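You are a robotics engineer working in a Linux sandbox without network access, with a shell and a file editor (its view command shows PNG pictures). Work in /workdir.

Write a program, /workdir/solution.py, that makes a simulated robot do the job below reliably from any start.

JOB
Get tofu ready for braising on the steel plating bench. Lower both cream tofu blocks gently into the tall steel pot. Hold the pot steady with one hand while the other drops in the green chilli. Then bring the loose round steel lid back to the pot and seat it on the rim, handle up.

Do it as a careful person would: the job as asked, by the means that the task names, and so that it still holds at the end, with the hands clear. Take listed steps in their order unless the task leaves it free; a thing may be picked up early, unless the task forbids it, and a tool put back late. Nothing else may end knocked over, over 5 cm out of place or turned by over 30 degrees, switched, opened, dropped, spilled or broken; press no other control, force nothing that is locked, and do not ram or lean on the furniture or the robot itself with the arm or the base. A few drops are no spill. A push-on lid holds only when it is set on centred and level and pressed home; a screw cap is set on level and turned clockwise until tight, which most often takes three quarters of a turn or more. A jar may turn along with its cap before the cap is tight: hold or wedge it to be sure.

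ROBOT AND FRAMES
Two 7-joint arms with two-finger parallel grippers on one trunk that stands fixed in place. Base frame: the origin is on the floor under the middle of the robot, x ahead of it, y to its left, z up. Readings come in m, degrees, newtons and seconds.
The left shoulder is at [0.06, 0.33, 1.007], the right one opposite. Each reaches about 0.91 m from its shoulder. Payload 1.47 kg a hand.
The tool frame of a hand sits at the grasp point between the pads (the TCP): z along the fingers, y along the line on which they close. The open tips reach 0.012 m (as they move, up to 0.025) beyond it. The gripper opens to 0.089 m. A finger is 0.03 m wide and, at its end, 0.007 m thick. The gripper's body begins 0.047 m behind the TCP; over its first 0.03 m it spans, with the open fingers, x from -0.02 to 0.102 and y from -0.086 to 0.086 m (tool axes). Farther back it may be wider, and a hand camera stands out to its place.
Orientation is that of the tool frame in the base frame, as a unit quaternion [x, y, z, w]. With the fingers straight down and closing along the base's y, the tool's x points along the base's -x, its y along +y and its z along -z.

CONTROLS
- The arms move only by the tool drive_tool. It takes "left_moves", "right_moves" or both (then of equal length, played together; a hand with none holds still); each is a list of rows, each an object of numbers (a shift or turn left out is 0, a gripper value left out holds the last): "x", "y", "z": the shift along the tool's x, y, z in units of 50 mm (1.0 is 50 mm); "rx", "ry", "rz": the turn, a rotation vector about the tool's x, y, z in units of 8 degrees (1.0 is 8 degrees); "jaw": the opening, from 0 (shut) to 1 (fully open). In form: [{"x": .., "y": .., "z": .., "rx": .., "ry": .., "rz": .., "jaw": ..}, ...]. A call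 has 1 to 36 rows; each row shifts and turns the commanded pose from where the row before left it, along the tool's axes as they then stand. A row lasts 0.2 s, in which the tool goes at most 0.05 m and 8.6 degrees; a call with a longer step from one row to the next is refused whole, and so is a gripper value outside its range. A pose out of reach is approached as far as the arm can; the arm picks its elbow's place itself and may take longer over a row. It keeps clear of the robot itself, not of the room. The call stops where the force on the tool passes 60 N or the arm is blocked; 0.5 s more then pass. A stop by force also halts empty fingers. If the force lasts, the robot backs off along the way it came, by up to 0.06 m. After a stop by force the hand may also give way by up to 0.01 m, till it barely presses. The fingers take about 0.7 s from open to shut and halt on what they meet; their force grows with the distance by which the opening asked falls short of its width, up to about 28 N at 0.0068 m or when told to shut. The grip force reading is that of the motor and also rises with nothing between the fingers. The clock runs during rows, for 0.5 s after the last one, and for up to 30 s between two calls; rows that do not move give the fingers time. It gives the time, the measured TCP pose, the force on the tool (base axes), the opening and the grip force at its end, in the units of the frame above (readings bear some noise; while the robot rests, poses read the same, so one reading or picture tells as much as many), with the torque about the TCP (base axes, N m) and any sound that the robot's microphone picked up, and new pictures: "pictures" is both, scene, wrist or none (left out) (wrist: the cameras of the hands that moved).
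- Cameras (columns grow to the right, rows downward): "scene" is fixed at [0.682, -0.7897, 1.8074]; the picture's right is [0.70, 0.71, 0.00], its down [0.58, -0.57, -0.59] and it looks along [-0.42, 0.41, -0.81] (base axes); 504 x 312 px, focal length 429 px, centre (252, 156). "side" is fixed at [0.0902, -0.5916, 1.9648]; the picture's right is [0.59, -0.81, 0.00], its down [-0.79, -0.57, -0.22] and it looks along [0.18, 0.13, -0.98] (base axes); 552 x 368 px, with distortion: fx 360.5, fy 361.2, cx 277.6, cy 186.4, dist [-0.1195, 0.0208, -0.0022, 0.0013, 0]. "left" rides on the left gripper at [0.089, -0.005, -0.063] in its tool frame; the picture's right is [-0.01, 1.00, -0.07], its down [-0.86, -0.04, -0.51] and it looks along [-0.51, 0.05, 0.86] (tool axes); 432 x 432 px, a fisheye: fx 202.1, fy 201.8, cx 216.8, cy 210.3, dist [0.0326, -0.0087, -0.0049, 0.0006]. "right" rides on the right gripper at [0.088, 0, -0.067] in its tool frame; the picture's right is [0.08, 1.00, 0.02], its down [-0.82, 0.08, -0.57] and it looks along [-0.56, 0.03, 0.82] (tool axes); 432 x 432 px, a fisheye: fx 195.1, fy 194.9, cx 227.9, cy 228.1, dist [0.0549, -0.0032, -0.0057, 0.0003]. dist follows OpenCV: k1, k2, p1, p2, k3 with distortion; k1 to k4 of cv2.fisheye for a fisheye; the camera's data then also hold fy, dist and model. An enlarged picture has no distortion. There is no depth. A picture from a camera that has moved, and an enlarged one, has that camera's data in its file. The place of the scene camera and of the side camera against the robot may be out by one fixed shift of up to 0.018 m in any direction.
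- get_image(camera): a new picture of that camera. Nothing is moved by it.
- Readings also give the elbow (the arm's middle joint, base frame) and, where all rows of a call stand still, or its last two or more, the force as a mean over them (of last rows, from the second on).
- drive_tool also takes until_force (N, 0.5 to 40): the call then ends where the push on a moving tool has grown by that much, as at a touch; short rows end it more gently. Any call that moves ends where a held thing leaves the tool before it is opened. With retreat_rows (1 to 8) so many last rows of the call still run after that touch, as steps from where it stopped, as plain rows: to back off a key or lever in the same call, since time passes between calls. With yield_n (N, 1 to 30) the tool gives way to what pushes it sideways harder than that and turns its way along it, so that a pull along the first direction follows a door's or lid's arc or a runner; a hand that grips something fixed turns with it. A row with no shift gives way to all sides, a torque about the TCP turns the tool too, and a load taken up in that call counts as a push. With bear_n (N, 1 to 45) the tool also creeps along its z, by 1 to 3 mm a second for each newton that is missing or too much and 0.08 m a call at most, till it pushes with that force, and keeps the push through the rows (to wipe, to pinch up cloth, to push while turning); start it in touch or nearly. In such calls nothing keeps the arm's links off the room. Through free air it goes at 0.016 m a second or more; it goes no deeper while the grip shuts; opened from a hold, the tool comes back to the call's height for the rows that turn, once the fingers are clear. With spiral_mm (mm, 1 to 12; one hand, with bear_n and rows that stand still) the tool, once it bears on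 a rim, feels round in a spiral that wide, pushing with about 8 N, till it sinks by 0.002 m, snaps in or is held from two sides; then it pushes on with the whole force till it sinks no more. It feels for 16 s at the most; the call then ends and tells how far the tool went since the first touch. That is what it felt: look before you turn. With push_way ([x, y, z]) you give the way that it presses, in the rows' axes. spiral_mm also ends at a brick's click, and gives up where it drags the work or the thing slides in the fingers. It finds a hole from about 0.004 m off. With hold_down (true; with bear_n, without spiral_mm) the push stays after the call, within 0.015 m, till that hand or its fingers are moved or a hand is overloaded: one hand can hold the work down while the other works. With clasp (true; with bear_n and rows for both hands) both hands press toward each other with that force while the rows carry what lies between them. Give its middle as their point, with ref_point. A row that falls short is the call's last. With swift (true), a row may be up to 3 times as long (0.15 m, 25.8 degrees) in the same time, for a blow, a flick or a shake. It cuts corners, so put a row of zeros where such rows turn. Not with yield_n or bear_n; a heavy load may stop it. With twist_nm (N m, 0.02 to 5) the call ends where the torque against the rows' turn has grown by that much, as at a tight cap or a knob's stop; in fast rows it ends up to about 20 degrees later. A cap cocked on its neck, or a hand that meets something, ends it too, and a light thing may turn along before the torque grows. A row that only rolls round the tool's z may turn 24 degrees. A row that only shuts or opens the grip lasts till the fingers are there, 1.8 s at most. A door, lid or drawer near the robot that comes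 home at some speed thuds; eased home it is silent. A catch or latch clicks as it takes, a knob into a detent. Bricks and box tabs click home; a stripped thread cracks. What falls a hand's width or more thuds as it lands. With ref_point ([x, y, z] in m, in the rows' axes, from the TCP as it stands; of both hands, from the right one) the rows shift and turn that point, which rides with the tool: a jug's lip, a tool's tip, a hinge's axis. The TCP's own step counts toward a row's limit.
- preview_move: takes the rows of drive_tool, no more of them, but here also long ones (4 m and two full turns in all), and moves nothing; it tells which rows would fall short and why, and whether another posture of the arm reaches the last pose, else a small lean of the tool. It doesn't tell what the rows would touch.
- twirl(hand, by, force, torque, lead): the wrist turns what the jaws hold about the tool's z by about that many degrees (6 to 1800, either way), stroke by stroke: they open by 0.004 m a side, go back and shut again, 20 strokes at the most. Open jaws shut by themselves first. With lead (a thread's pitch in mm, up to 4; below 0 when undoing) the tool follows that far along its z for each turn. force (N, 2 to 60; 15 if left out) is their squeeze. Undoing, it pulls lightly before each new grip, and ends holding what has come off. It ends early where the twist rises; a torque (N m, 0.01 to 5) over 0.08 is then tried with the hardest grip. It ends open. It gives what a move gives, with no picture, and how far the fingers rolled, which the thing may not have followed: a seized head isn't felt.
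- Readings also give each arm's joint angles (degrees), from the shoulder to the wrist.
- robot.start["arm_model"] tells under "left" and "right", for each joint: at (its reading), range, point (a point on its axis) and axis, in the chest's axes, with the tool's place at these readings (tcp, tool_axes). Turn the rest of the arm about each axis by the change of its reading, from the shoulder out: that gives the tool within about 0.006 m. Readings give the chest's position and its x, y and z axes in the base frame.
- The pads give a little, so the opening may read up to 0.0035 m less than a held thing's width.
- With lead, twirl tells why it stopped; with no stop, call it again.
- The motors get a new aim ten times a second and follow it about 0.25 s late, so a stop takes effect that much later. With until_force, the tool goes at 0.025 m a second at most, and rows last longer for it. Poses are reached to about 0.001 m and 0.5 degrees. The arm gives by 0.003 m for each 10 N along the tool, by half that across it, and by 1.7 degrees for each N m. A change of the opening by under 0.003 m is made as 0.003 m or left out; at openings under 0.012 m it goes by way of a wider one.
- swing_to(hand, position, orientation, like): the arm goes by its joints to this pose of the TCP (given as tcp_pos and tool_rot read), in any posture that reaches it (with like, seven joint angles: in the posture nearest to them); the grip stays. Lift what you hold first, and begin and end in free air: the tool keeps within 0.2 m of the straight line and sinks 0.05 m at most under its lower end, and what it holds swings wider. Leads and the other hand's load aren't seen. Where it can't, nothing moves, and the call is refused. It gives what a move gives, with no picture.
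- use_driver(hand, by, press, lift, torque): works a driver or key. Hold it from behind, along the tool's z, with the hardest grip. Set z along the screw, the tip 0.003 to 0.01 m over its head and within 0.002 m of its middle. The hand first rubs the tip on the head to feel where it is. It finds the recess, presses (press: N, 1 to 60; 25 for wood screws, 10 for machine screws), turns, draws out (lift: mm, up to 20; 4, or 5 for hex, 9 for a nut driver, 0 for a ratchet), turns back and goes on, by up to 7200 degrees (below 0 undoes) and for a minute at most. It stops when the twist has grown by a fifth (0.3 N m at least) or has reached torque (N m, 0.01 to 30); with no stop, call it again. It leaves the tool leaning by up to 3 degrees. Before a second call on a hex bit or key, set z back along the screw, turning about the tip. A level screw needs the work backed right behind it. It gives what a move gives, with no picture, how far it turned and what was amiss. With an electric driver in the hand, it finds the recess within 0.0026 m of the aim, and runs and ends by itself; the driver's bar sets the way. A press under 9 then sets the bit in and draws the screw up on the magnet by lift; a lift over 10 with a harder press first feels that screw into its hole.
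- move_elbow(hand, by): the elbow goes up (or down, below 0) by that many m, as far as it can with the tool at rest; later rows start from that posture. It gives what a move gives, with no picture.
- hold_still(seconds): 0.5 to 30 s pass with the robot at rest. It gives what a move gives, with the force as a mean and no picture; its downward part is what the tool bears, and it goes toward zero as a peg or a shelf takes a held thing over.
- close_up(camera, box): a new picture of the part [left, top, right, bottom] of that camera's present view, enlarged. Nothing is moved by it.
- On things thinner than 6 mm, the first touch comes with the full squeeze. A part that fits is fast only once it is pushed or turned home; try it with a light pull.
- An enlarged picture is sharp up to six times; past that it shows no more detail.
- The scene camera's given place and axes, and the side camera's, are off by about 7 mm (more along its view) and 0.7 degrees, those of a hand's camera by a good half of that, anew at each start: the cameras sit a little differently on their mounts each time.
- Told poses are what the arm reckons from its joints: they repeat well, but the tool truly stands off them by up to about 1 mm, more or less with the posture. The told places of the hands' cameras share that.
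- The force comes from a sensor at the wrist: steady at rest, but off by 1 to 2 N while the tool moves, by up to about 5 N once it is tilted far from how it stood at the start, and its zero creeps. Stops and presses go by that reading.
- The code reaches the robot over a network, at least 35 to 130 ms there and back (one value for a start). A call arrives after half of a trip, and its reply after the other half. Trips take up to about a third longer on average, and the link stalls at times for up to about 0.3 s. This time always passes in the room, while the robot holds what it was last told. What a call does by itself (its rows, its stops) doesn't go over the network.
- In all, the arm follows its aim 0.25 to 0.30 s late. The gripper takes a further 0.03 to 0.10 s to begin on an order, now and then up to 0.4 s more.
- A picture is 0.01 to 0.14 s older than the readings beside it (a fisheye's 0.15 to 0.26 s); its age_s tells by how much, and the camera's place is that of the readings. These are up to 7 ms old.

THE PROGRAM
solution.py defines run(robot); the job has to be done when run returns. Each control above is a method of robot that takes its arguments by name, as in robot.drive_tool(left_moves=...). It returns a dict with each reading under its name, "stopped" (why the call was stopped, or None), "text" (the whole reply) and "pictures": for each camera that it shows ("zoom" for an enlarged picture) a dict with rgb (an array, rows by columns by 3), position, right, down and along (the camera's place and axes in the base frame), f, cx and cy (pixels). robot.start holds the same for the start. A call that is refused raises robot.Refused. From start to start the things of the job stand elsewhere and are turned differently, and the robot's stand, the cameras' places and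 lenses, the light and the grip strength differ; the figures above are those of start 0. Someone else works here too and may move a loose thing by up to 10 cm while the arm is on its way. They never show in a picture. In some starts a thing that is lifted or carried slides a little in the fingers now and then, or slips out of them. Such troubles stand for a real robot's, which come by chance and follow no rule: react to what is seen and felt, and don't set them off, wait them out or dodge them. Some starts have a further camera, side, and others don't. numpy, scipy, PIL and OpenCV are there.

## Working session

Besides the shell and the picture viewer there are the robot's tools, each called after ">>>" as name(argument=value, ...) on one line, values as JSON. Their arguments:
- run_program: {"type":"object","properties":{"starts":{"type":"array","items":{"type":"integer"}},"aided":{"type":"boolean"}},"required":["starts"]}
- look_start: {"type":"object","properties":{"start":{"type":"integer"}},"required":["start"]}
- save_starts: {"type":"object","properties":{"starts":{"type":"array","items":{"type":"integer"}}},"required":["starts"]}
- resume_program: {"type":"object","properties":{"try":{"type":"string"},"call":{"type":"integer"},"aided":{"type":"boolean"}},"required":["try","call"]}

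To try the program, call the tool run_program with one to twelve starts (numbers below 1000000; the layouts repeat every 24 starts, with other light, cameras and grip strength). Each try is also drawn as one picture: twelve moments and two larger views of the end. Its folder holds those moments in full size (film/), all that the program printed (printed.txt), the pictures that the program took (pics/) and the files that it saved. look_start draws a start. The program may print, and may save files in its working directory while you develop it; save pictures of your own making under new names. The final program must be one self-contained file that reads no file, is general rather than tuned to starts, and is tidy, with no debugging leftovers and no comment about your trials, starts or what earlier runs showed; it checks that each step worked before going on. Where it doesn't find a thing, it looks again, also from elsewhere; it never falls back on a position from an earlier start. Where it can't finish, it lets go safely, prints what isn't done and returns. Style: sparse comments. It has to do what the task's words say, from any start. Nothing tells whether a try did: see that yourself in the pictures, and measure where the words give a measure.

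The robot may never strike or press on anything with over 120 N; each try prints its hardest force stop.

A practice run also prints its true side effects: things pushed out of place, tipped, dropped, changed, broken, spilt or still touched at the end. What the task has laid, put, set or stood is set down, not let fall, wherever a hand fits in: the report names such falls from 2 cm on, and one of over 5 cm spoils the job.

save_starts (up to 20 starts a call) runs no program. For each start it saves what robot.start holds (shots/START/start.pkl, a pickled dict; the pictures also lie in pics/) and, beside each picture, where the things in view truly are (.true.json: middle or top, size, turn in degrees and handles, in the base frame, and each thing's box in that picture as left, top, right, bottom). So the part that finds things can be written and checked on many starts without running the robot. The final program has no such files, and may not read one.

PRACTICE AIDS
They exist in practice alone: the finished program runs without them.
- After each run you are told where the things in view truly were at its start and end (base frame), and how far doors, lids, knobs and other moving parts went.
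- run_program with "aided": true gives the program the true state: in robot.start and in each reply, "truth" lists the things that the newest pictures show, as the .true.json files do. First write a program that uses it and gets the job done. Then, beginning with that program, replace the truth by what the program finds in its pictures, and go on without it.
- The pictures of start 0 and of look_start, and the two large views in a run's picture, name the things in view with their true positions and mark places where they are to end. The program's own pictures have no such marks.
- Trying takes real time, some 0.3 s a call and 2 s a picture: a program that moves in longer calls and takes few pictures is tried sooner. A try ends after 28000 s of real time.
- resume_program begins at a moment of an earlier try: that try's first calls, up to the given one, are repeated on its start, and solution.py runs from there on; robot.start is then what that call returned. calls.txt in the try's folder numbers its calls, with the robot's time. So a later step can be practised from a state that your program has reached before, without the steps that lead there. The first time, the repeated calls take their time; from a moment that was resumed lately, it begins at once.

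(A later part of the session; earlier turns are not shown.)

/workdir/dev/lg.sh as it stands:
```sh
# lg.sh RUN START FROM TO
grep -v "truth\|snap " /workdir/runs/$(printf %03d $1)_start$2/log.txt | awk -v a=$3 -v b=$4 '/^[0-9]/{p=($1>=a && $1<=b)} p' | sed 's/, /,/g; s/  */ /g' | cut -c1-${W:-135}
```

View /workdir/v/a.png

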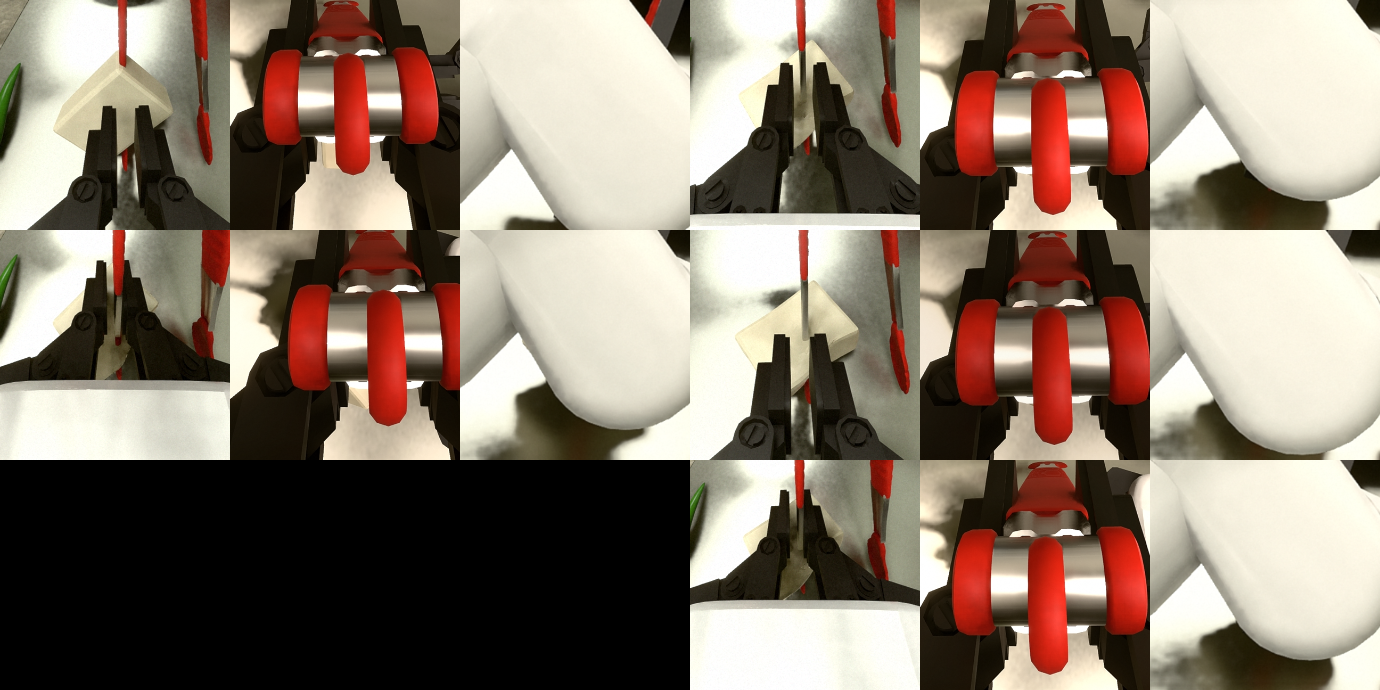

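```bash
cd /workdir; ls; cat src/72_tongs.py
```

```text
__pycache__
bak
cache
dev
pics
runs
shots
solution.py
src
start0
v

# ---------------------------------------------------------------- a block that is caught on the tongs

def skewer(tongs, block):
    """Of the arm that lies deepest in the block: how deep, its side, and where along it the block begins and ends."""
    x = np.arange(0.05, Tongs.LENGTH + 0.001, 0.002)
    depths = {side: -block.distance(tongs.place(Tongs.arm(x, side))) for side in (1, -1)}
    side = max(depths, key=lambda s: depths[s].max())
    deepest = depths[side].max()
    return deepest, side, *x[depths[side] > min(deepest, 0) - 0.002][[0, -1]]


def tongs_grips(room, side, entry):
    x, tilt = choices(np.arange(0.095, min(entry - 0.02, 0.2), 0.006), [0, 10, 20, 30, 40])
    R = pointing_down(azimuth(Tongs.arm(0, side) - Tongs.arm(1, side)), tilt)
    poses = fingertips(Tongs.arm(x, side) * [1, 1, 0] + np.outer(low_tips(tilt), UP), R, 0.004)
    return grips(room.near, room.tongs, poses, 10 * np.abs(x - 0.155) + np.abs(tilt - 10) / 40, 0.004, (0.018, 0.010))


def nudge_tongs(room, block):
    """Swings the tongs' tips a little away from a block that only touches them."""
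    tongs, arm = room.tongs, room.near
    _, side, entry, _ = skewer(tongs, block)
    away = np.sign(Tongs.arm(entry, side)[1] - tongs.local(block.foot)[1])
    grip, = few(tongs_grips(room, side, entry), 1, "take the tongs")
    swung = tongs.pose @ frame(R=turn(away * 0.12 * UP)) @ inv(tongs.pose) @ grip.pose
    pick(room, tongs, grip)
    arm.move(raised(swung, 0.002), 0.004)
    let_go(arm, grip.opening)


def hinge_grips():
    """Poses in the tongs' frame that clamp both arms from the side, just ahead of the hinge."""
    way, up = choices([-90, -75, -60, -45, 45, 60, 75, 90], [1, -1])
    z, y = heading(way), np.outer(up, UP)
    return fingertips([0.05, 0, Tongs.MIDDLE] + 0.02 * z, np.stack([np.cross(y, z), y, z], -1), 0.018)


def astride(side, x, z, tilt=0):
    """Poses in the tongs' frame with the fingers on both sides of an arm, their tips at these lengths and heights."""
    R = pointing_down(azimuth(Tongs.arm(0, side) - Tongs.arm(1, side)), tilt)
    return fingertips(xyz(x, Tongs.arm(x, side)[..., 1], z), R, 0.01)


def stroke(side, start, middle):
    """Stations of the fingers: two to get ready, five of the push and two beyond.

    A block on the paddle is pushed off the tip. One farther up would catch on the paddle, and is pushed down instead.
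    """
    if middle:
        depths = np.r_[0.045, np.linspace(0.045, -0.018, 6), -0.025, -0.032]
        return astride(side, np.r_[start, [middle] * 8], depths, np.r_[[0] * 7, 4, 8])
    return astride(side, np.r_[start, np.linspace(start, 0.29, 6), 0.311, 0.331], -0.01, 10)


def above_bench(room, poses):
    lowest = carried(poses, hand_points(0.01)[:60])[..., 2].min(-1)
    return raised(poses, np.maximum(room.height + 0.004 - lowest, 0)[:, None])


def work_poses(room, block, side, middle):
    """Poses of the tongs, tips down over the bench with room for the block to land, and what each costs."""
    tongs, on_shaft = room.tongs, middle is not None
    pitches = np.radians([36, 42, 48, 54, 60] if on_shaft else [22, 16])
    room_below = (Tongs.LENGTH - (middle or 0) - 0.016) * np.sin(pitches) - 0.018 * np.cos(pitches)
    pitch_costs = pitches + 400 * np.clip(0.032 - room_below, 0, None) if on_shaft else np.array([0, 0.5])
    pitched = frame(R=turn(np.outer(pitches, [0, 1, 0])))
    pitched = pitched @ frame(-Tongs.arm(Tongs.LENGTH, side) * [1, 1, 0])
    lowest = carried(pitched, tongs.local(block.body()))[..., 2].min(1)
    pitched[:, 2, 3] += 0.002 if on_shaft else np.maximum(0.010, 0.003 - lowest)
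    spots = room.spots(block.foot, 0.35, 0.03, [block, tongs])
    k, yaw, pitch = choices(np.arange(len(spots)), tongs.yaw + np.arange(-120, 121, 15), np.arange(len(pitches)))
    stands = frame(spots[k], turn(np.outer(np.radians(yaw), UP)))
    poses = stands @ pitched[pitch]
    below = carried(pitched[0], tongs.local(block.foot)[None]) * [1, 1, 0]
    places = below - xyz([0.01, 0.05, 0.12, 0.12], [0, 0, 0.06, -0.06], 0) if on_shaft else xyz([0.07, 0.10, 0.15], 0, 0)
    places = carried(stands, places)
    landing = room.free(places[:, :2], [block]).min(1)
    passing = room.chilli.distance(carried(stands, xyz([0, -0.04, -0.08], 0, 0))).min(1)
    inside = [(points @ room.bench.inward).min(1) - room.bench.edge for points in (places, carried(poses, xyz([0.12], 0, 0)))]
    stretch = norm(poses[:, :3, 3] - room.far.chain.shoulder)
    risk = tight(landing, 0.04, 0.09) + tight(passing, 0.04, 0.075) + 80 * np.maximum(np.subtract(0.05, inside), 0).sum(0)
    effort = tight(0.9 - stretch, 0, 0.25) + norm(spots[k] - block.foot) + ((yaw - tongs.yaw) / 120)**2
    return poses, risk + effort + pitch_costs[pitch]


def plan_strip(room, block, grip):
    """Where both hands can work on the tongs: the cost, the near hand's pose there and its stroke, and the far hand's pose."""
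    near, far, tongs = room.near, room.far, room.tongs
    _, side, entry, end = skewer(tongs, block)
    hold = inv(tongs.pose) @ grip.pose
    middle = np.clip(min(end, Tongs.PADDLE) - (end - entry) / 2, 0.185, 0.21) if entry < Tongs.SHAFT else None
    way = stroke(side, carried(hold, tip_reach(0.004) * UP[None])[0, 0] - 0.002, middle)
    load = tongs.local(np.vstack([tongs.body(), block.body()]))
    clamps = hinge_grips()
    apart = np.min([ArmShape(pose, 0.02, []).distance(carried(clamps, hand_points(gap))).min(1)
                    for pose, gap in [(hold, 0.04), (way[0], 0.02), (way[-1], 0.02)]], axis=0)
    clamps, crowding = clamps[apart > 0.002], tight(apart[apart > 0.002], 0.002, 0.02)
    poses, cost = work_poses(room, block, side, middle)
    fixed = [thing for thing in room.things() if thing not in (block, tongs)]
    drawn = frame(Tongs.arm(middle or Tongs.LENGTH, side) - Tongs.arm(Tongs.LENGTH, side))

    def clamp_costs(stands, obstacles):
        options = (stands[:, None] @ clamps).reshape(-1, 4, 4)
        reach = norm(options[:, :3, 3] - 0.247 * options[:, :3, 2] - far.chain.shoulder)
        costs = in_turn(lambda i: np.where(reach[i] < 0.7, 0, np.inf),
                        lambda i: far.penalty(options[i], 0.04, obstacles, 0.02))(np.arange(len(options)))
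        return costs.reshape(len(stands), -1) + crowding

    found = ranked(cost, in_turn(lambda some: near.penalty(above_bench(room, poses[some] @ way[-1]), 0.03, fixed) / 2,
                                 lambda some: near.penalty(poses[some] @ way[1], 0.03, fixed, 0) / 2,
                                 lambda some: near.penalty(poses[some] @ hold, 0.03, fixed, load=carried(inv(hold), load)),
                                 lambda some: clamp_costs(poses[some], fixed).min(1, initial=np.inf)), 60)
    plan = (np.inf,)
    for total, best in itertools.islice(found, 50):
        if total + 1 > plan[0]:
            break
        start, path = poses[best] @ hold, above_bench(room, poses[best] @ way)
        shapes = [near.shape(pose, 0.02) for pose in (start, path[0], path[-1])]
        costs = clamp_costs(poses[best] @ np.stack([np.eye(4), drawn]), fixed + shapes).max(0)
        total, clamp = total + costs.min(), poses[best] @ clamps[costs.argmin()]
        if total < plan[0] and far.route(far.pose, far.joints, clamp @ frame(-0.06 * UP), 0.055, obstacles=fixed + shapes[:1]) is None:
            total += 1.5
        if total < plan[0]:
            plan = total, start, path, clamp
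    return plan if np.isfinite(plan[0]) else None


def push_off(arm, path):
    """Pushes the block off the arm; False if it holds fast.

    The stroke is brisk, since tofu stretches under a slow push. Short jerks follow if a corner still clings.
    """
    def push():
        return (rest - arm.read("ft_force")) @ along

    along = unit((path[-1] - path[1])[:3, 3])
    rest = arm.read("ft_force")
    with contextlib.suppress(Trouble):
        arm.move(path[0], 0.015)
        arm.move(path[1], 0.015)
        rest = arm.read("ft_force")
        for stations in [2, 3, 4, 5, 6], [6], [5, 7], [7], [6, 8], [8], [6, 8], [8]:
            with contextlib.suppress(Dropped):
                arm.follow(path[stations])
            if push() < 2:
                return True
            if push() > 42:
                break
    for pose in straight(arm.pose, path[1], 0.008):
        if push() > 1:
            with contextlib.suppress(Trouble):
                arm.move(pose)
    return False


def wipe(room, pose, side):
    """Draws what is left of the tongs' arm through the fingers, which sheds a block that has only slid down."""
    x = carried(inv(pose) @ room.near.pose, tip_reach(0.01) * UP[None])[0, 0]
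    ends = carried(pose, Tongs.arm(np.array([x, max(x, Tongs.LENGTH - 0.01)]), side))
    with contextlib.suppress(Trouble):
        room.far.move(frame(ends[0] - ends[1]) @ room.far.pose, 0.015)


def push_back(room, pose, side, start):
    """Slides a block from the paddle up onto the shaft, by feeding the tongs' arm between the fingers."""
    near, far, clamp = room.near, room.far, room.far.pose
    over, stop = pose @ astride(side, Tongs.PADDLE + 0.013, np.array([0.05, -0.003]))
    back = pose[:3, :3] @ (Tongs.arm(0, side) - Tongs.arm(1, side))
    near.move(start, 0.015, gap=0.016)
    far.move(frame(0.075 * back) @ clamp, 0.015)
    near.follow([over, stop])
    far.feel(clamp, 5)
    far.move(frame(0.008 * back) @ far.pose)
    with contextlib.suppress(Dropped):
        near.move(over, 0.015)
    near.move(start, 0.015, gap=0.010)
    far.move(clamp, 0.015)


def regrip(arm, hold):
    """Takes the tongs' arm again at hold, coming along it or else from above."""
    for attempt in range(3):
        with contextlib.suppress(Trouble):
            arm.jaw(0.05 if attempt else 0.036)
            if attempt:
                arm.follow([arm.pose @ frame(-0.06 * UP), hold @ frame(-0.05 * UP)])
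                arm.jaw(0.036)
            if not arm.feel(hold @ frame(0.008 * attempt * UP), 4) or arm.miss(hold) < 0.01:
                arm.jaw(0.0)
                if arm.grips_something():
                    return True
    return False


def best_strip(room, block):
    _, side, entry, _ = skewer(room.tongs, block)
    plans = [(grip, plan_strip(room, block, grip)) for grip in itertools.islice(tongs_grips(room, side, entry), 3)]
    return min(((grip.cost + plan[0], grip, *plan[1:]) for grip, plan in plans if plan), key=lambda plan: plan[0], default=None)


def resting_poses(room, block, hold):
    """Poses of the hand that lay the tongs down as near their own place as the block allows, the best first."""
    tongs, arm = room.tongs, room.near
    x, y, yaw = choices(*[np.arange(-0.12, 0.121, 0.015)] * 2, np.arange(-40, 41, 8))
    poses = room.homes[tongs] @ frame(xyz(x, y, 0), turn(np.outer(np.radians(yaw), UP)))
    body = tongs.local(tongs.body())
    points = carried(poses, body)
    away, free = norm(points - carried(room.homes[tongs], body)).mean(1), room.free(points, [block]).min(1)
    cost = 60 * away + tight(block.distance(points).min(1), 0.012, 0.035)
    cost[free < min(0.004, free[away.argmin()])] = np.inf
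    found = ranked(cost, lambda some: arm.penalty(poses[some] @ hold, 0.014, arm.obstacles()) / 4)
    return [poses[k] @ hold for _, k in itertools.islice(found, 4)]


def shed(room, block, pose, path, burden):
    """Works a block off the clamped tongs; False if it stays on. burden is what both hands bear with it."""
    near, far = room.near, room.far
    _, side, entry, end = skewer(room.tongs, block)
    clamped, slide = inv(far.pose) @ pose, max(end - Tongs.PADDLE, 0)
    near.leave()
    block.foot = at_height(path[6, :3, 3] + 0.06 * unit((path[-1] - path[1])[:3, 3]), room.height)
    near.jaw(0.010)
    if entry >= Tongs.SHAFT:
        return push_off(near, path)
    burden -= near.weight()
    if slide > 0.012:
        push_back(room, pose, side, path[0])
        entry -= slide
    push_off(near, path)
    wipe(room, pose, side)
    for corner in entry + 0.005, entry - 0.02:
        if abs(far.weight() - burden) < Block.WEIGHT / 2:
            push_off(near, far.pose @ clamped @ stroke(side, 0.26, corner))
    return far.weight() < burden - Block.WEIGHT / 2


def strip(room, block, grip, hold, path, clamp):
    """Frees a block from the tongs' arm while the other hand holds the hinge, and puts the tongs back."""
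    near, far, tongs = room.near, room.far, room.tongs
    in_tongs = inv(tongs.pose) @ grip.pose
    back = replace(grip, pose=room.homes[tongs] @ in_tongs)

    pick(room, tongs, grip)
    alone = near.held, near.load
    near.take(tongs, block)
    laden = near.held, near.load
    lift(near)
    near.travel(raised(hold, 0.035), step=0.015)
    burden = near.weight()
    near.move(hold, 0.006)
    near.check_grip()
    far.travel(clamp @ frame(-0.06 * UP), gap=0.055)
    burden += far.weight()
    far.feel(clamp, 5)
    far.jaw(0.0)
    if not far.grips_something():
        raise Trouble("the fingers missed the tongs' hinge")
    between = inv(far.pose) @ hold
    freed = False
    with contextlib.suppress(Trouble):
        freed = shed(room, block, hold @ inv(in_tongs), path, burden)
    if not regrip(near, far.pose @ between):
        far.feel(raised(clamp, -0.05), 6)
        raise Trouble("the fingers missed the tongs")
    (near.held, near.load), near.origin = alone if freed else laden, back
    far.withdraw(0.055)
    lift(near)
    places = []
    if freed:
        near.travel(raised(back.pose, 0.075))
        with contextlib.suppress(Blocked):
            room.spot(block, room.look(block.foot, 0.36, 0.2, arm=far)[1:], 0.16)
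        far.park()
        places = resting_poses(room, block, in_tongs)
    set_down(near, places + [back.pose], back.opening, 3)


def carry_tongs(room, target):
    options = heapq.merge(*[tongs_grips(room, side, Tongs.LENGTH) for side in (1, -1)], key=lambda grip: grip.cost)
    grip, = few(options, 1, "take the tongs")
    there = target @ inv(room.tongs.pose) @ grip.pose
    pick(room, room.tongs, grip)
    lift(room.near)
    set_down(room.near, [there], grip.opening, 3)
```

```bash
cd /workdir; cat dev/build.sh; cat dev/f.sh; cat dev/x_b.py; ls runs 2>/dev/null | tail -30
```

```text
cd /workdir; cat src/*.py > solution.py
for f in "$@"; do cat dev/$f.py >> solution.py; done
python3 -m py_compile solution.py
W=400 bash /workdir/dev/lg.sh $1 $2 $3 $4 | grep -v "skewer\|find\|fit " | sed 's/advance\///; s/strip\///; s/ q\[[^]]*\]//; s/\(\.[0-9][0-9][0-9]\)[0-9]/\1/g; s/\b0\././g; s/ [0-9]*s / /' | cut -c1-130
def _run(robot):
    room = rec_room(robot, '120_start265', 101); near, far = room.near, room.far
    r = pickle.load(open('/workdir/runs/120_start265/rec.pkl', 'rb')); F = r['follows']
    p1 = next(p[-1] for n, q, p, _ in F if n == 'right' and norm(p[-1][:3, 3] - [.633, -.266, .916]) < .003)
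    side, middle = -1, 0.197
    pose = p1 @ inv(stroke(side, 0.15, middle)[1])
    def where(): return (1000 * carried(inv(pose), blk(room)[None])[0]).round(), (1000 * carried(inv(pose) @ near.pose, tip_reach(0.01) * UP[None])[0]).round()
    path = above_bench(room, pose @ stroke(side, 0.15, middle))
    def say(s): _print(s, near.read('ft_force'), far.read('ft_force'), near.gap, *where()); pics(room, blk(room), 0.07)
    say('jam')
    near.move(path[1], 0.015, gap=0.010)
    say('back')
    try: near.follow(path[2:7])
    except Trouble as e: _print(str(e)[:90])
    say('again')
117_start229
117_start230
117_start232
117_start237
117_start238
118_start226
118_start238
118_start243
118_start247
118_start250
118_start251
118_start255
118_start257
118_start259
118_start260
119_start251
120_start264
120_start265
120_start266
120_start268
120_start269
120_start270
120_start272
120_start273
120_start275
120_start276
120_start277
120_start283
121_start265
122_start265
```

```bash
cd /workdir; for s in 268 276; do echo == $s; grep -n "blocked" runs/120_start$s/log.txt | cut -c1-200; cat runs/120_start$s/printed.txt | cut -c1-250; done; cat dev/lg.sh
```

```text
== 268
347:281 534s hold_pot/feel/move l[0.3085, -0.3643, 0.9775] F[-0.4, 0.2, -0.6] g30.4/0.2 q[82, 33, -5, 102, 39, -20, 74] the arm was blocked (arm near the other arm)
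348:!!! Trying again, since stopped in row 11 (left hand): the arm was blocked (arm near the other arm); the commanded pose is now the measured one.
Trying again, since stopped in row 11 (left hand): the arm was blocked (arm near the other arm); the commanded pose is now the measured one.
== 276
408:297 608s hold_pot/feel/move l[0.3089, -0.4024, 0.9907] F[-0.6, 0.5, -2.9] g30.4/0.0 q[75, 36, 1, 93, 31, -14, 73] the arm was blocked (arm near the other arm)
409:!!! Trying again, since stopped in row 13 (left hand): the arm was blocked (arm near the other arm); the commanded pose is now the measured one.
Trying again, since stopped in row 13 (left hand): the arm was blocked (arm near the other arm); the commanded pose is now the measured one.
# lg.sh RUN START FROM TO
grep -v "truth\|snap " /workdir/runs/$(printf %03d $1)_start$2/log.txt | awk -v a=$3 -v b=$4 '/^[0-9]/{p=($1>=a && $1<=b)} p' | sed 's/, /,/g; s/  */ /g' | cut -c1-${W:-135}
```

```bash
cd /workdir; cat src/50_arm.py
```

```text
# ---------------------------------------------------------------- moving an arm

class Arm:
    """One arm: where it may go among the things of the room, and going there."""

    def __init__(self, room, name):
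        self.room, self.name = room, name
        self.chain = Chain(room.robot.start, name)
        self.held, self.load, self.origin, self.other = {}, None, None, None
        self.failed = []

    def read(self, key):
        return np.array(self.room.latest[f"{self.name}_{key}"], float)

    @property
    def pose(self):
        return frame(self.read("tcp_pos"), Rotation.from_quat(self.read("tool_rot")).as_matrix())

    @property
    def joints(self):
        return np.radians(self.read("joint angles"))

    @property
    def gap(self):
        return float(np.clip(self.read("finger_gap"), 0, 0.089))

    def take(self, *things):
        self.held = {thing: inv(self.pose) @ thing.pose for thing in things}
        self.load = carried(inv(self.pose), np.vstack([thing.body() for thing in things]))

    def leave(self):
        """Notes that what the hand held now lies below it."""
        for thing, relative in self.held.items():
            now = self.pose @ relative
            thing.foot, thing.yaw = at_height(now[:3, 3], self.room.height), azimuth(now[:3, 0])
        self.held, self.load = {}, None

    def weight(self):
        self.room.call("hold_still", seconds=1)
        return -self.read("ft_force")[2]

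    def grips_something(self):
        return self.gap > 0.002 and self.read("finger_force") > 0.45

    def check_grip(self):
        if not self.grips_something() and not (self.room.chilli in self.held and self.room.chilli_in_hand()):
            self.leave()
            raise Dropped(f"the {self.name} hand is empty")

    def shape(self, pose=None, gap=None):
        if pose is None:
            return ArmShape(self.pose, self.gap, self.chain.balls(self.joints[None])[0])
        return ArmShape(pose, gap, self.chain.balls(self.chain.solve(pose[None])[0])[0])

    def obstacles(self, *skip):
        return [thing for thing in self.room.things() if thing not in skip] + [self.other.shape()]

    def hand_room(self, poses, gap, obstacles, load=None):
        """The least distance of the hand and its load from the obstacles and the bench, at each pose."""
        local = hand_points(round(gap, 3))
        points = carried(poses, local if load is None else np.vstack([local, load]))
        room = np.min([norm(points[..., :2] - self.chain.shoulder[:2]) - 0.09, norm(points[..., :2]) - 0.06], axis=0)
        for thing in obstacles:
            near = thing.distance(carried(poses, -0.08 * UP[None]))[:, 0] < (0.2 if load is None else 0.35)
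            room[near] = np.minimum(room[near], thing.distance(points[near]))
        slim = np.r_[local[:, 2] > -0.02, np.ones(points.shape[1] - len(local), bool)]
        return (np.minimum(room, points[..., 2] - self.room.height + 0.02 * slim) - 0.002 * ~slim).min(1)

    def arm_room(self, q, obstacles):
        centres = self.chain.balls(q)[:, :-4]
        room = [thing.distance(centres) for thing in obstacles] + [centres[..., 2] - self.room.height]
        return (np.min(room, axis=0) - Chain.BALLS[:-4]).min(1)

    def penalty(self, poses, gap, obstacles, lift=0.05, load=None):
        """How awkward each pose is, together with the pose that much above it."""
        def posture(some, by):
            q, miss = self.chain.solve(raised(poses[some], by))
            return (self.chain.strain(q, miss) + tight(self.arm_room(q, obstacles), 0.008, 0.04)) / 2

        again = sum((norm((poses - pose)[:, :3, 3]) < 0.07) & (np.abs(poses - pose).max((1, 2)) < 0.15) for pose in self.failed)
        return again + in_turn(lambda some: tight(self.hand_room(poses[some], gap, obstacles, load), 0.002, 0.02),
                               lambda some: posture(some, 0), lambda some: posture(some, lift))(np.arange(len(poses)))

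    def route(self, start, joints, goal, gap, step=0.045, obstacles=None):
        """Poses, one for each row, that lead up, across and down to goal."""
        centre, obstacles = at_height(self.chain.shoulder, 0), obstacles or self.obstacles()
        a, b = start[:3, 3] - centre, goal[:3, 3] - centre
        change = Rotation.from_matrix(goal[:3, :3] @ start[:3, :3].T).as_quat()
        short = wrap(2 * np.arctan2(change[2], change[3]), 2 * np.pi)
        ends = self.hand_room(np.stack([start, goal]), gap, obstacles, self.load) - 0.003
        tops = np.r_[max(a[2], b[2]) + np.arange(0, 0.33, 0.04), (a[2] + b[2]) / 2, min(a[2], b[2])]
        shapes = [(0, 1, 0.02), (0.2, 1, 0.02), (0, 0.8, 0.02), (0.3, 0.7, 0.015), (0, 1, 0.008), (0.4, 0.6, 0.008)]
        for (first, last, margin), top, spin in itertools.product(shapes, tops, [short, short - np.copysign(2 * np.pi, short)]):
            lean = rotvec(start[:3, :3].T @ turn(-spin * UP) @ goal[:3, :3])
            share, z, need = [], [], []
            for s0, s1, z0, z1, room in [(0, first, a[2], top, ends[0]), (first, last, top, top, margin),
                                         (last, 1, top, b[2], ends[1])]:
                n = int(np.ceil(max(np.hypot((s1 - s0) * 1.1 * norm((b - a)[:2]), z1 - z0) / step,
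                                    (s1 - s0) * np.degrees(np.hypot(spin, norm(lean))) / 7.5)))
                share, z = np.r_[share, np.linspace(s0, s1, n + 1)[1:]], np.r_[z, np.linspace(z0, z1, n + 1)[1:]]
                need += [min(room, margin)] * n
            radius = norm(a[:2]) + share * (norm(b[:2]) - norm(a[:2]))
            way = heading(azimuth(a) + share * wrap(azimuth(b) - azimuth(a)))
            path = frame(centre + radius[:, None] * way + np.outer(z, UP),
                         turn(np.outer(share * spin, UP)) @ start[:3, :3] @ turn(np.outer(share, lean)))
            if (self.hand_room(path, gap, obstacles, self.load) < need).any():
                continue
            q = self.chain.track(joints, path)
            if q is not None and self.arm_room(q, obstacles).min() > 0:
                return path
        return None

    def follow(self, path, gap=None, **options):
        """Drives through the poses; True if a touch ended it."""
        rows, last = [], self.pose
        for pose in path:
            step = inv(last) @ pose
            twist = rotvec(step[:3, :3])
            n = int(max(norm(step[:3, 3]) / 0.049, np.degrees(norm(twist)) / 8.4)) + 1
            for i in range(n):
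                values = np.r_[step[:3, 3] @ turn(twist * i / n) / 0.05, np.degrees(twist) / 8] / n
                rows.append(dict(zip(("x", "y", "z", "rx", "ry", "rz"), values.tolist())))
            last = pose
        if gap is not None:
            rows[0]["jaw"] = min(gap / 0.089, 1)
        for first in range(0, len(rows), 36):
            stopped = self.room.call("drive_tool", **{f"{self.name}_moves": rows[first:first + 36]}, **options)["stopped"]
            if stopped and "left the tool" in stopped:
                self.leave()
                raise Dropped(f"the {self.name} hand lost what it held")
            if stopped and "as was asked" not in stopped:
                raise Trouble(stopped)
            if stopped:
                return True
        return False

    def miss(self, goal):
        step = inv(self.pose) @ goal
        return norm(step[:3, 3]) + 0.1 * norm(rotvec(step[:3, :3]))

    def move(self, goal, step=0.03, **options):
        """Goes straight to goal; True if a touch ended it."""
        touched = self.follow(straight(self.pose, goal, step), **options)
        if not touched and self.miss(goal) > 0.015:
            raise Trouble(f"the {self.name} arm fell short")
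        return touched

    def feel(self, goal, force):
        """Creeps toward goal; True if something pushes back before it gets there."""
        rest = self.read("ft_force")
        for _ in range(5):
            if not self.move(goal, 0.004, until_force=force):
                return False
            if norm(self.read("ft_force") - rest) > 0.6 * force:
                break
        return True

    def jaw(self, *gaps):
        self.room.call("drive_tool", **{f"{self.name}_moves": [{"jaw": min(gap / 0.089, 1)} for gap in gaps]})

    def squeeze(self, gaps, enough):
        """Tries each gap until the forces felt so far are enough. The fingers make no small steps, so they open before each."""
        forces = [0, 0]
        for gap in gaps:
            self.jaw(min(self.gap, gap + 0.002) + 0.0045, gap)
            forces.append(self.read("finger_force"))
            if enough(forces):
                return

    def swing(self, goal, joints=None):
        """Goes by the joints, as a rule into the posture with the elbow up; only for free air."""
        like = np.degrees(self.chain.solve(goal[None])[0][0] if joints is None else joints)
        try:
            self.room.call("swing_to", hand=self.name, position=goal[:3, 3].tolist(), like=like.tolist(),
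                           orientation=Rotation.from_matrix(goal[:3, :3]).as_quat().tolist())
        except self.room.robot.Refused:
            return False
        return self.miss(goal) < 0.01

    def raise_elbow(self):
        """The plans count on a high elbow, but the arm lets it sink on its way."""
        postures = np.vstack([self.chain.solve(self.pose[None])[0], self.joints])
        planned, now = self.chain.forward(postures)[1][:, 3, 2]
        if planned - now > 0.03:
            with contextlib.suppress(self.room.robot.Refused):
                self.room.call("move_elbow", hand=self.name, by=float(planned - now))

    def travel(self, *goals, gap=None, step=None):
        """Goes to the first of the goals to which there is a way, and gives its number."""
        step = step or (0.025 if self.held else 0.045)
        if self.miss(goals[0]) < 0.002:
            self.follow(goals[:1], gap)
            return 0
        for attempt in range(2):
            for k, goal in enumerate(goals):
                path = self.route(self.pose, self.joints, goal, max(self.gap, gap or 0), step)
                if path is not None:
                    self.follow(path, gap)
                    if self is self.room.near:
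                        self.raise_elbow()
                    if self.miss(goal) < 0.008:
                        return k
            if self.held or attempt:
                break
            self.unwind(goals[0])
        self.failed += goals
        raise Blocked(f"the {self.name} arm found no way")

    def high_poses(self, near):
        """Poses in free air above near, the most alike first."""
        inward, upright = choices(np.arange(0, 0.3, 0.04), [0, 0.5, 1])
        way = unit(at_height(near[:3, 3] - self.chain.shoulder, 0))
        poses = frame(at_height(near[:3, 3], self.room.height + 0.36) - np.outer(inward, way),
                      turn(np.outer(upright, np.cross(near[:3, 2], -UP))) @ near[:3, :3])
        found = ranked(5 * inward + upright / 2, lambda some: self.penalty(poses[some], self.gap, self.obstacles(), 0))
        return [poses[k] for _, k in found]

    def unwind(self, goal):
        """Rises into free air and there takes a posture from which goal is easy to reach."""
        here = self.pose
        top = self.room.height + 0.36
        if here[2, 3] < top - 0.03:
            lifts = raised(here, np.arange(0.02, top - here[2, 3], 0.02)[:, None])
            self.follow([*lifts[self.chain.solve(lifts)[1] < 0.001], *self.high_poses(here)[:1]] or lifts)
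        if self.pose[2, 3] < top - 0.08:
            return
        for pose in self.high_poses(goal)[:10]:
            back = self.chain.track(self.chain.solve(goal[None])[0][0], straight(goal, pose, 0.02))
            if back is not None and self.route(pose, back[-1], goal, self.gap) is not None and self.swing(pose, back[-1]):
                return

    @property
    def rest(self):
        return frame(self.chain.shoulder + [0.27, 0, 0.24], pointing_down(10 * self.chain.outward))

    def park(self):
        if self.miss(self.rest) > 0.01 and not (self.pose[2, 3] > self.room.height + 0.33 and self.swing(self.rest)):
            self.travel(self.rest)

    def withdraw(self, opening):
        self.jaw(opening)
        self.move(self.pose @ frame(-0.06 * UP), 0.015)
        self.park()
```

```bash
cd /workdir; W=200 bash dev/lg.sh 120 268 268 300 | grep -v "find\|fit "
```

```text
268 506s pick/squeeze/jaw r[0.6488,-0.0968,0.8483] F[-0.2,0.0,0.3] g17.6/0.9 q[3,28,19,110,-33,21,35] 
269 508s pick/squeeze/jaw r[0.6489,-0.0968,0.8483] F[-0.3,-0.1,0.4] g17.6/0.5 q[3,28,19,110,-33,21,35] 
270 509s pick/squeeze/jaw r[0.6489,-0.0968,0.8483] F[-0.1,0.0,0.3] g17.2/1.0 q[3,28,19,110,-33,21,35] 
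271 510s lift/move r[0.6489,-0.0967,0.8933] F[0.2,-0.1,0.3] g17.2/1.7 q[0,23,22,109,-28,26,31] 
272 518s hold_pot/locate/inspect/look/travel r[0.3368,-0.589,1.1179] F[0.0,0.0,0.1] g17.2/1.5 q[-43,-16,-7,109,13,90,-103] 
273 519s hold_pot/locate/inspect/look/travel r[0.3187,-0.5934,1.1186] F[-0.2,0.2,0.1] g17.2/1.4 q[-44,-17,-9,110,11,91,-106] 
277 529s hold_pot/travel l[0.294,-0.3358,0.9949] F[-0.3,0.3,-0.4] g30.4/0.1 q[67,28,17,104,57,-26,48] 
281 534s hold_pot/feel/move l[0.3085,-0.3643,0.9775] F[-0.4,0.2,-0.6] g30.4/0.2 q[82,33,-5,102,39,-20,74] the arm was blocked (arm near the other arm)
!!! Trying again,since stopped in row 11 (left hand): the arm was blocked (arm near the other arm); the commanded pose is now the measured one.
282 536s recovering/clear_hands/withdraw/jaw l[0.3077,-0.3652,0.9777] F[-0.1,0.0,-0.2] g45.1/0.0 q[83,33,-6,102,39,-20,74] 
283 538s recovering/clear_hands/withdraw/move l[0.2827,-0.3176,1.0059] F[0.0,0.2,-0.3] g45.1/0.0 q[85,22,-5,114,42,-22,71] 
284 544s recovering/clear_hands/withdraw/park/travel l[0.3305,0.3295,1.247] F[-0.3,0.1,0.0] g45.1/0.0 q[137,32,-157,94,13,115,-8] 
285 552s recovering/clear_hands/set_down/travel r[0.6488,-0.0966,0.91] F[0.0,0.1,0.2] g17.2/1.6 q[0,22,24,108,-26,28,29] 
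286 553s recovering/clear_hands/set_down/travel r[0.6489,-0.096,0.8877] F[-0.1,0.2,0.2] g17.2/1.2 q[1,24,22,109,-29,25,31] 
287 556s recovering/clear_hands/set_down/feel/move r[0.6483,-0.0967,0.8478] F[0.1,0.1,0.2] g17.2/1.3 q[2,28,20,110,-35,21,37] TOUCH
288 557s recovering/clear_hands/set_down/feel/move r[0.6487,-0.0957,0.8459] F[0.0,0.1,0.3] g17.2/1.4 q[2,28,20,110,-35,21,37] TOUCH
289 558s recovering/clear_hands/set_down/feel/move r[0.6491,-0.0957,0.8459] F[0.0,-0.1,0.8] g17.2/1.0 q[2,28,19,110,-35,21,37] TOUCH
290 559s recovering/clear_hands/set_down/feel/move r[0.6491,-0.0956,0.8459] F[0.0,0.0,0.8] g17.2/0.3 q[2,28,19,110,-35,21,37] TOUCH
291 560s recovering/clear_hands/set_down/feel/move r[0.6491,-0.0956,0.8459] F[0.0,0.0,0.7] g17.2/1.4 q[2,28,19,110,-35,21,37] TOUCH
292 561s recovering/clear_hands/set_down/let_go/jaw r[0.649,-0.0956,0.8458] F[0.1,0.1,0.4] g32.8/0.1 q[2,28,19,110,-35,20,37] 
293 563s recovering/clear_hands/set_down/let_go/move r[0.6486,-0.0964,0.9059] F[0.0,0.0,0.1] g32.8/0.1 q[0,22,24,109,-28,27,31] 
294 564s recovering/clear_hands/let_go/jaw r[0.6487,-0.0964,0.906] F[0.0,0.1,0.2] g36.7/0.1 q[-1,22,25,109,-28,27,30] 
295 566s recovering/clear_hands/let_go/move r[0.6483,-0.0964,1.0464] F[-0.1,-0.4,-0.3] g36.7/0.1 q[-3,13,29,97,-16,46,20] 
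296 567s locate/inspect/look/travel r[0.609,-0.0966,1.0507] F[0.3,0.1,0.1] g36.7/0.0 q[-1,13,30,92,-13,62,25] 
300 572s pick/travel r[0.6491,-0.0964,0.907] F[0.2,0.1,0.4] g32.8/0.1 q[6,19,11,117,-58,6,59] 
```

```bash
cd /workdir; cat src/76_chilli.py src/71_pot.py
```

```text
# ---------------------------------------------------------------- the chilli

def chilli_grips(room):
    way, tilt, roll, along = choices([0, 180], [0, 12, 25, 40, -10, -20], [0, 10, -10, 20, -20], np.arange(-0.02, 0.031, 0.01))
    width = 2 * Chilli.RADIUS * room.chilli.scale
    tips = xyz(along, 0, low_tips(tilt, roll, width + 0.01) - 0.001) + 0.02 * np.sin(np.radians(tilt))[:, None] * heading(way)
    cost = 25 * np.abs(along - 0.02) + np.abs(tilt) / 40 + np.abs(roll) / 15
    return grips(room.near, room.chilli, fingertips(tips, pointing_down(way, tilt, roll), width), cost, width, (0.016, 0.008))


def hindrance(room, pot):
    """How much harder the chilli is to take with the pot standing like that; infinite if too much."""
    beside, alone = (supposing(room, other, lambda: next(chilli_grips(room), None)) for other in (pot, None))
    if not alone:
        return 0
    return beside.cost - alone.cost if beside and beside.cost < alone.cost + 3 else np.inf


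def barely_pinched(forces):
    """The chilli doesn't give, and the jaws would crush it a few steps after their first touch."""
    return forces[-1] > (0.5 if max(forces[-4:-2]) > 0.25 else 1.1)


def handle_grips():
    """Poses in the pot's frame that pinch the wire of either handle, and what each costs."""
    x, y, z = Pot.EAR
    wires = np.array([(x, 0, 0), (x, 0.018, 0), (x, -0.018, 0), (0.102, y, 90), (0.102, -y, -90)])
    k, side, slope, skew, flip = choices(np.arange(len(wires)), [0, 180], np.radians([0, 15, 30, 45, 60]),
                                         np.radians([0, 20, -20, 40, -40, 60, -60]), [1, -1])
    out, along = heading(wires[k, 2]), heading(wires[k, 2] + 90)
    c, s = np.cos(slope)[:, None], np.sin(slope)[:, None]
    fingers = np.sin(skew)[:, None] * along - np.cos(skew)[:, None] * (c * out + s * UP)
    closing = flip[:, None] * (c * UP - s * out)
    poses = fingertips(xyz(wires[k, 0], wires[k, 1], z) + 0.013 * fingers,
                       np.stack([np.cross(closing, fingers), closing, fingers], -1), 0.01)
    return frame(R=turn(np.outer(np.radians(side), UP))) @ poses, 0.1 * k + slope / 4 + np.abs(skew) / 2


def drop_poses(room, pot):
    """Poses with the chilli in the middle of the pot and as deep as the hand fits, the best first."""
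    arm = room.near
    yaw, tilt, depth = choices(np.arange(0, 360, 20), [0, 10, 20], np.arange(0.04, 0.091, 0.01))
    R = pointing_down(yaw, tilt)
    middle = (arm.load.min(0) + arm.load.max(0)) / 2
    poses = frame(pot.rim - np.outer(depth, UP) - R @ middle, R)
    walls, obstacles = [OpenPot(**vars(pot))], arm.obstacles(room.pot)
    found = ranked(30 * (0.09 - depth), in_turn(
        lambda some: tight(arm.hand_room(poses[some], 0.028, walls, arm.load), 0.002, 0.006),
        lambda some: arm.penalty(poses[some], 0.028, obstacles, 0.12)))
    return (poses[k] for _, k in found)


def plan_hold(room, pot):
    """The far hand's grips on a handle that leave the near arm its room, the best first."""
    near, far = room.near, room.far
    poses, cost = handle_grips()
    poses[:, :3, 3] += (pot.scale - 1) * poses[:, :3, 3]
    poses = pot.pose @ poses
    obstacles = [thing for thing in room.things() if thing is not room.pot] + [OpenPot(**vars(pot))]
    away = azimuth(pot.foot - near.chain.shoulder)
    obstacles += [near.shape(frame(pot.rim + z * UP, pointing_down(away, 10)), 0.02) for z in (-0.06, 0.06)]
    found = ranked(cost, in_turn(lambda some: far.penalty(poses[some], 0.03, obstacles, 0),
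                                 lambda some: far.penalty(poses[some] @ frame(-0.06 * UP), 0.03, obstacles) / 2))
    return ((total, poses[k]) for total, k in found)


def holding_place(room):
    """The nearest pose to which the pot can be slid, with a handle in the far hand's reach and the chilli free."""
    near, far, pot = room.near, room.far, room.pot
    spots, spot_costs = pot_spots(room)
    k, swing = choices(np.arange(len(spots)), np.arange(-75, 76, 25))
    ears = spots[k, None] + Pot.EAR[0] * heading(pot.yaw + swing[:, None] + [-25, 0, 25, 155, 180, 205]) + Pot.EAR[2] * UP
    cost = (spot_costs[k] + np.abs(swing) / 100 + tight(room.chilli.distance(spots[k]), 0.1, 0.18)
            + tight(0.9 - norm(ears - far.chain.shoulder).min(1), 0, 0.15) + tight(room.bench.distance(ears).min(1), 0.01, 0.04)
            + tight(rod_distance(near.chain.shoulder, far.chain.shoulder, spots[k] + 0.15 * UP), 0.08, 0.2)
            + tight(norm(ears - near.chain.shoulder).min(1), 0.11, 0.15))
    places = [replace(pot, foot=spots[k[i]], yaw=pot.yaw + swing[i]) for i in range(len(k))]
    found = ranked(cost, in_turn(lambda some: [next(plan_hold(room, places[i]), [np.inf])[0] / 3 for i in some],
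                                 lambda some: [hindrance(room, places[i]) for i in some]), 4)
    return places[few(found, 1, "hold the pot")[0][1]].pose


def hold_pot(room):
    """Grips a handle with the far hand, while the near hand waits beside the pot and watches it."""
    far, pot = room.far, room.pot
    for _ in range(3):
        room.locate(pot, azimuth(far.chain.shoulder - pot.foot) - 40 * far.chain.outward)
        poses = [pose for _, pose in few(plan_hold(room, pot), 5, "hold the pot")]
        pose = poses[far.travel(*[pose @ frame(-0.06 * UP) for pose in poses], gap=0.03)]
        if room.agrees(pot, room.snap(pot.rim, 0.17)[1:], 0.7):
            blocked = far.feel(pose, 3) and far.miss(pose) > 0.008
            far.jaw(0.03 * blocked)
            if blocked or not far.grips_something():
                raise Trouble("the fingers missed the pot's handle")
            return
        far.withdraw(0.03)
    raise Trouble("the pot keeps moving")


def drop_in(room):
    near, far, pot = room.near, room.far, room.pot
    poses = few(drop_poses(room, pot), 8, "reach into the pot")
    pose = poses[near.travel(*[over_rim(room, pose) for pose in poses])]
    near.check_grip()
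    near.feel(pose, 2)
    if carried(near.pose, near.load)[:, 2].max() > pot.rim[2] - 0.01 or not far.grips_something():
        raise Trouble("the chilli doesn't go into the held pot")
    let_go(near, 0.028, pot.rim[2] + 0.06 - near.pose[2, 3])
    far.withdraw(0.03)


def chilli_into_pot(room):
    near, pot, chilli = room.near, room.pot, room.chilli
    holds = 0

    def green(view):
        return view.green(level_grid(pot.place(0.02 * UP), 0.07, 0.001)).sum() > 60

    for _ in range(12):
        with recovering(room):
            if landed_in_pot(room, chilli, green):
                room.chilli = None
                return restore(room, pot, slide_pot, 0.018)
            room.locate(chilli)
            if holds > 2 or next(plan_hold(room, pot), [np.inf])[0] > 5 or hindrance(room, pot) == np.inf:
                holds = 0
                slide_pot(room, holding_place(room))
                room.locate(pot)
            else:
                grip, = few(chilli_grips(room), 1, "take the chilli")
                pick(room, chilli, grip, np.arange(grip.width + 0.002, 0.006, -0.0004), barely_pinched)
                lift(near)
                holds += 1
                hold_pot(room)
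                drop_in(room)
    raise Trouble("every try went wrong")


# ---------------------------------------------------------------- shifting the pot

def pot_spots(room):
    """Places to which the pot can be slid in a straight line, and what each costs."""
    pot = room.pot
    spots = room.spots(pot.foot, 0.3, 0.07, [pot])
    ways = np.linspace(pot.foot, spots, 8)
    room_on_way = np.min([thing.distance(ways) for thing in room.things() if thing is not pot], axis=0)
    spots = spots[room_on_way.min(0) > min(0.095, room_on_way[0, 0] - 0.003)]
    return spots, 6 * norm(spots - pot.foot) + tight(room.bench.room(spots), 0.07, 0.095)


def slide_pot(room, target):
    """Draws the pot over the bench by its rim."""
    arm, pot = room.near, room.pot
    yaw, side, tilt = choices(np.arange(0, 360, 15), [90, -90], [0, 15])
    tips = pot.scale * (Pot.RADIUS - 0.002) * heading(yaw) + (pot.scale * Pot.HEIGHT - 0.028) * UP
    poses = fingertips(tips, pointing_down(yaw + side, tilt), 0.006)
    cost = np.abs(wrap(yaw + pot.yaw - azimuth(target[:3, 3] - pot.foot), 180)) / 60 + tilt / 40
    cost += arm.penalty(target @ poses, 0.03, arm.obstacles(pot))
    grip, = few(grips(arm, pot, poses, cost, 0.006, (0.024,)), 1, "take the pot")
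    path = straight(pot.pose, target, 0.004) @ inv(pot.pose) @ grip.pose
    pick(room, pot, grip)
    room.homes.setdefault(pot, pot.pose)
    try:
        arm.follow(path, until_force=20)
    finally:
        let_go(arm, grip.opening)


def supposing(room, pot, plan):
    """What a plan would be with the pot standing like that."""
    real, room.pot = room.pot, pot
    try:
        return plan()
    finally:
        room.pot = real


def make_way(room, thing, plan, limit):
    """Slides the pot away from a thing, if that makes a plan for it cheaper than limit. A plan begins with its cost."""
    pot, tried, found = room.pot, [room.pot.foot], []
    spots, cost = pot_spots(room)
    for k in np.argsort(cost - 4 * norm(spots - thing.foot)):
        if len(found) < 3 and len(tried) < 9 and norm(spots[k] - tried).min() > 0.045:
            tried.append(spots[k])
            there = supposing(room, replace(pot, foot=spots[k]), plan)
            if there and there[0] < limit:
                found.append((there[0] + 3 * cost[k], k))
    if found:
        slide_pot(room, replace(pot, foot=spots[min(found)[1]]).pose)
        room.locate(pot)
    return bool(found)
```

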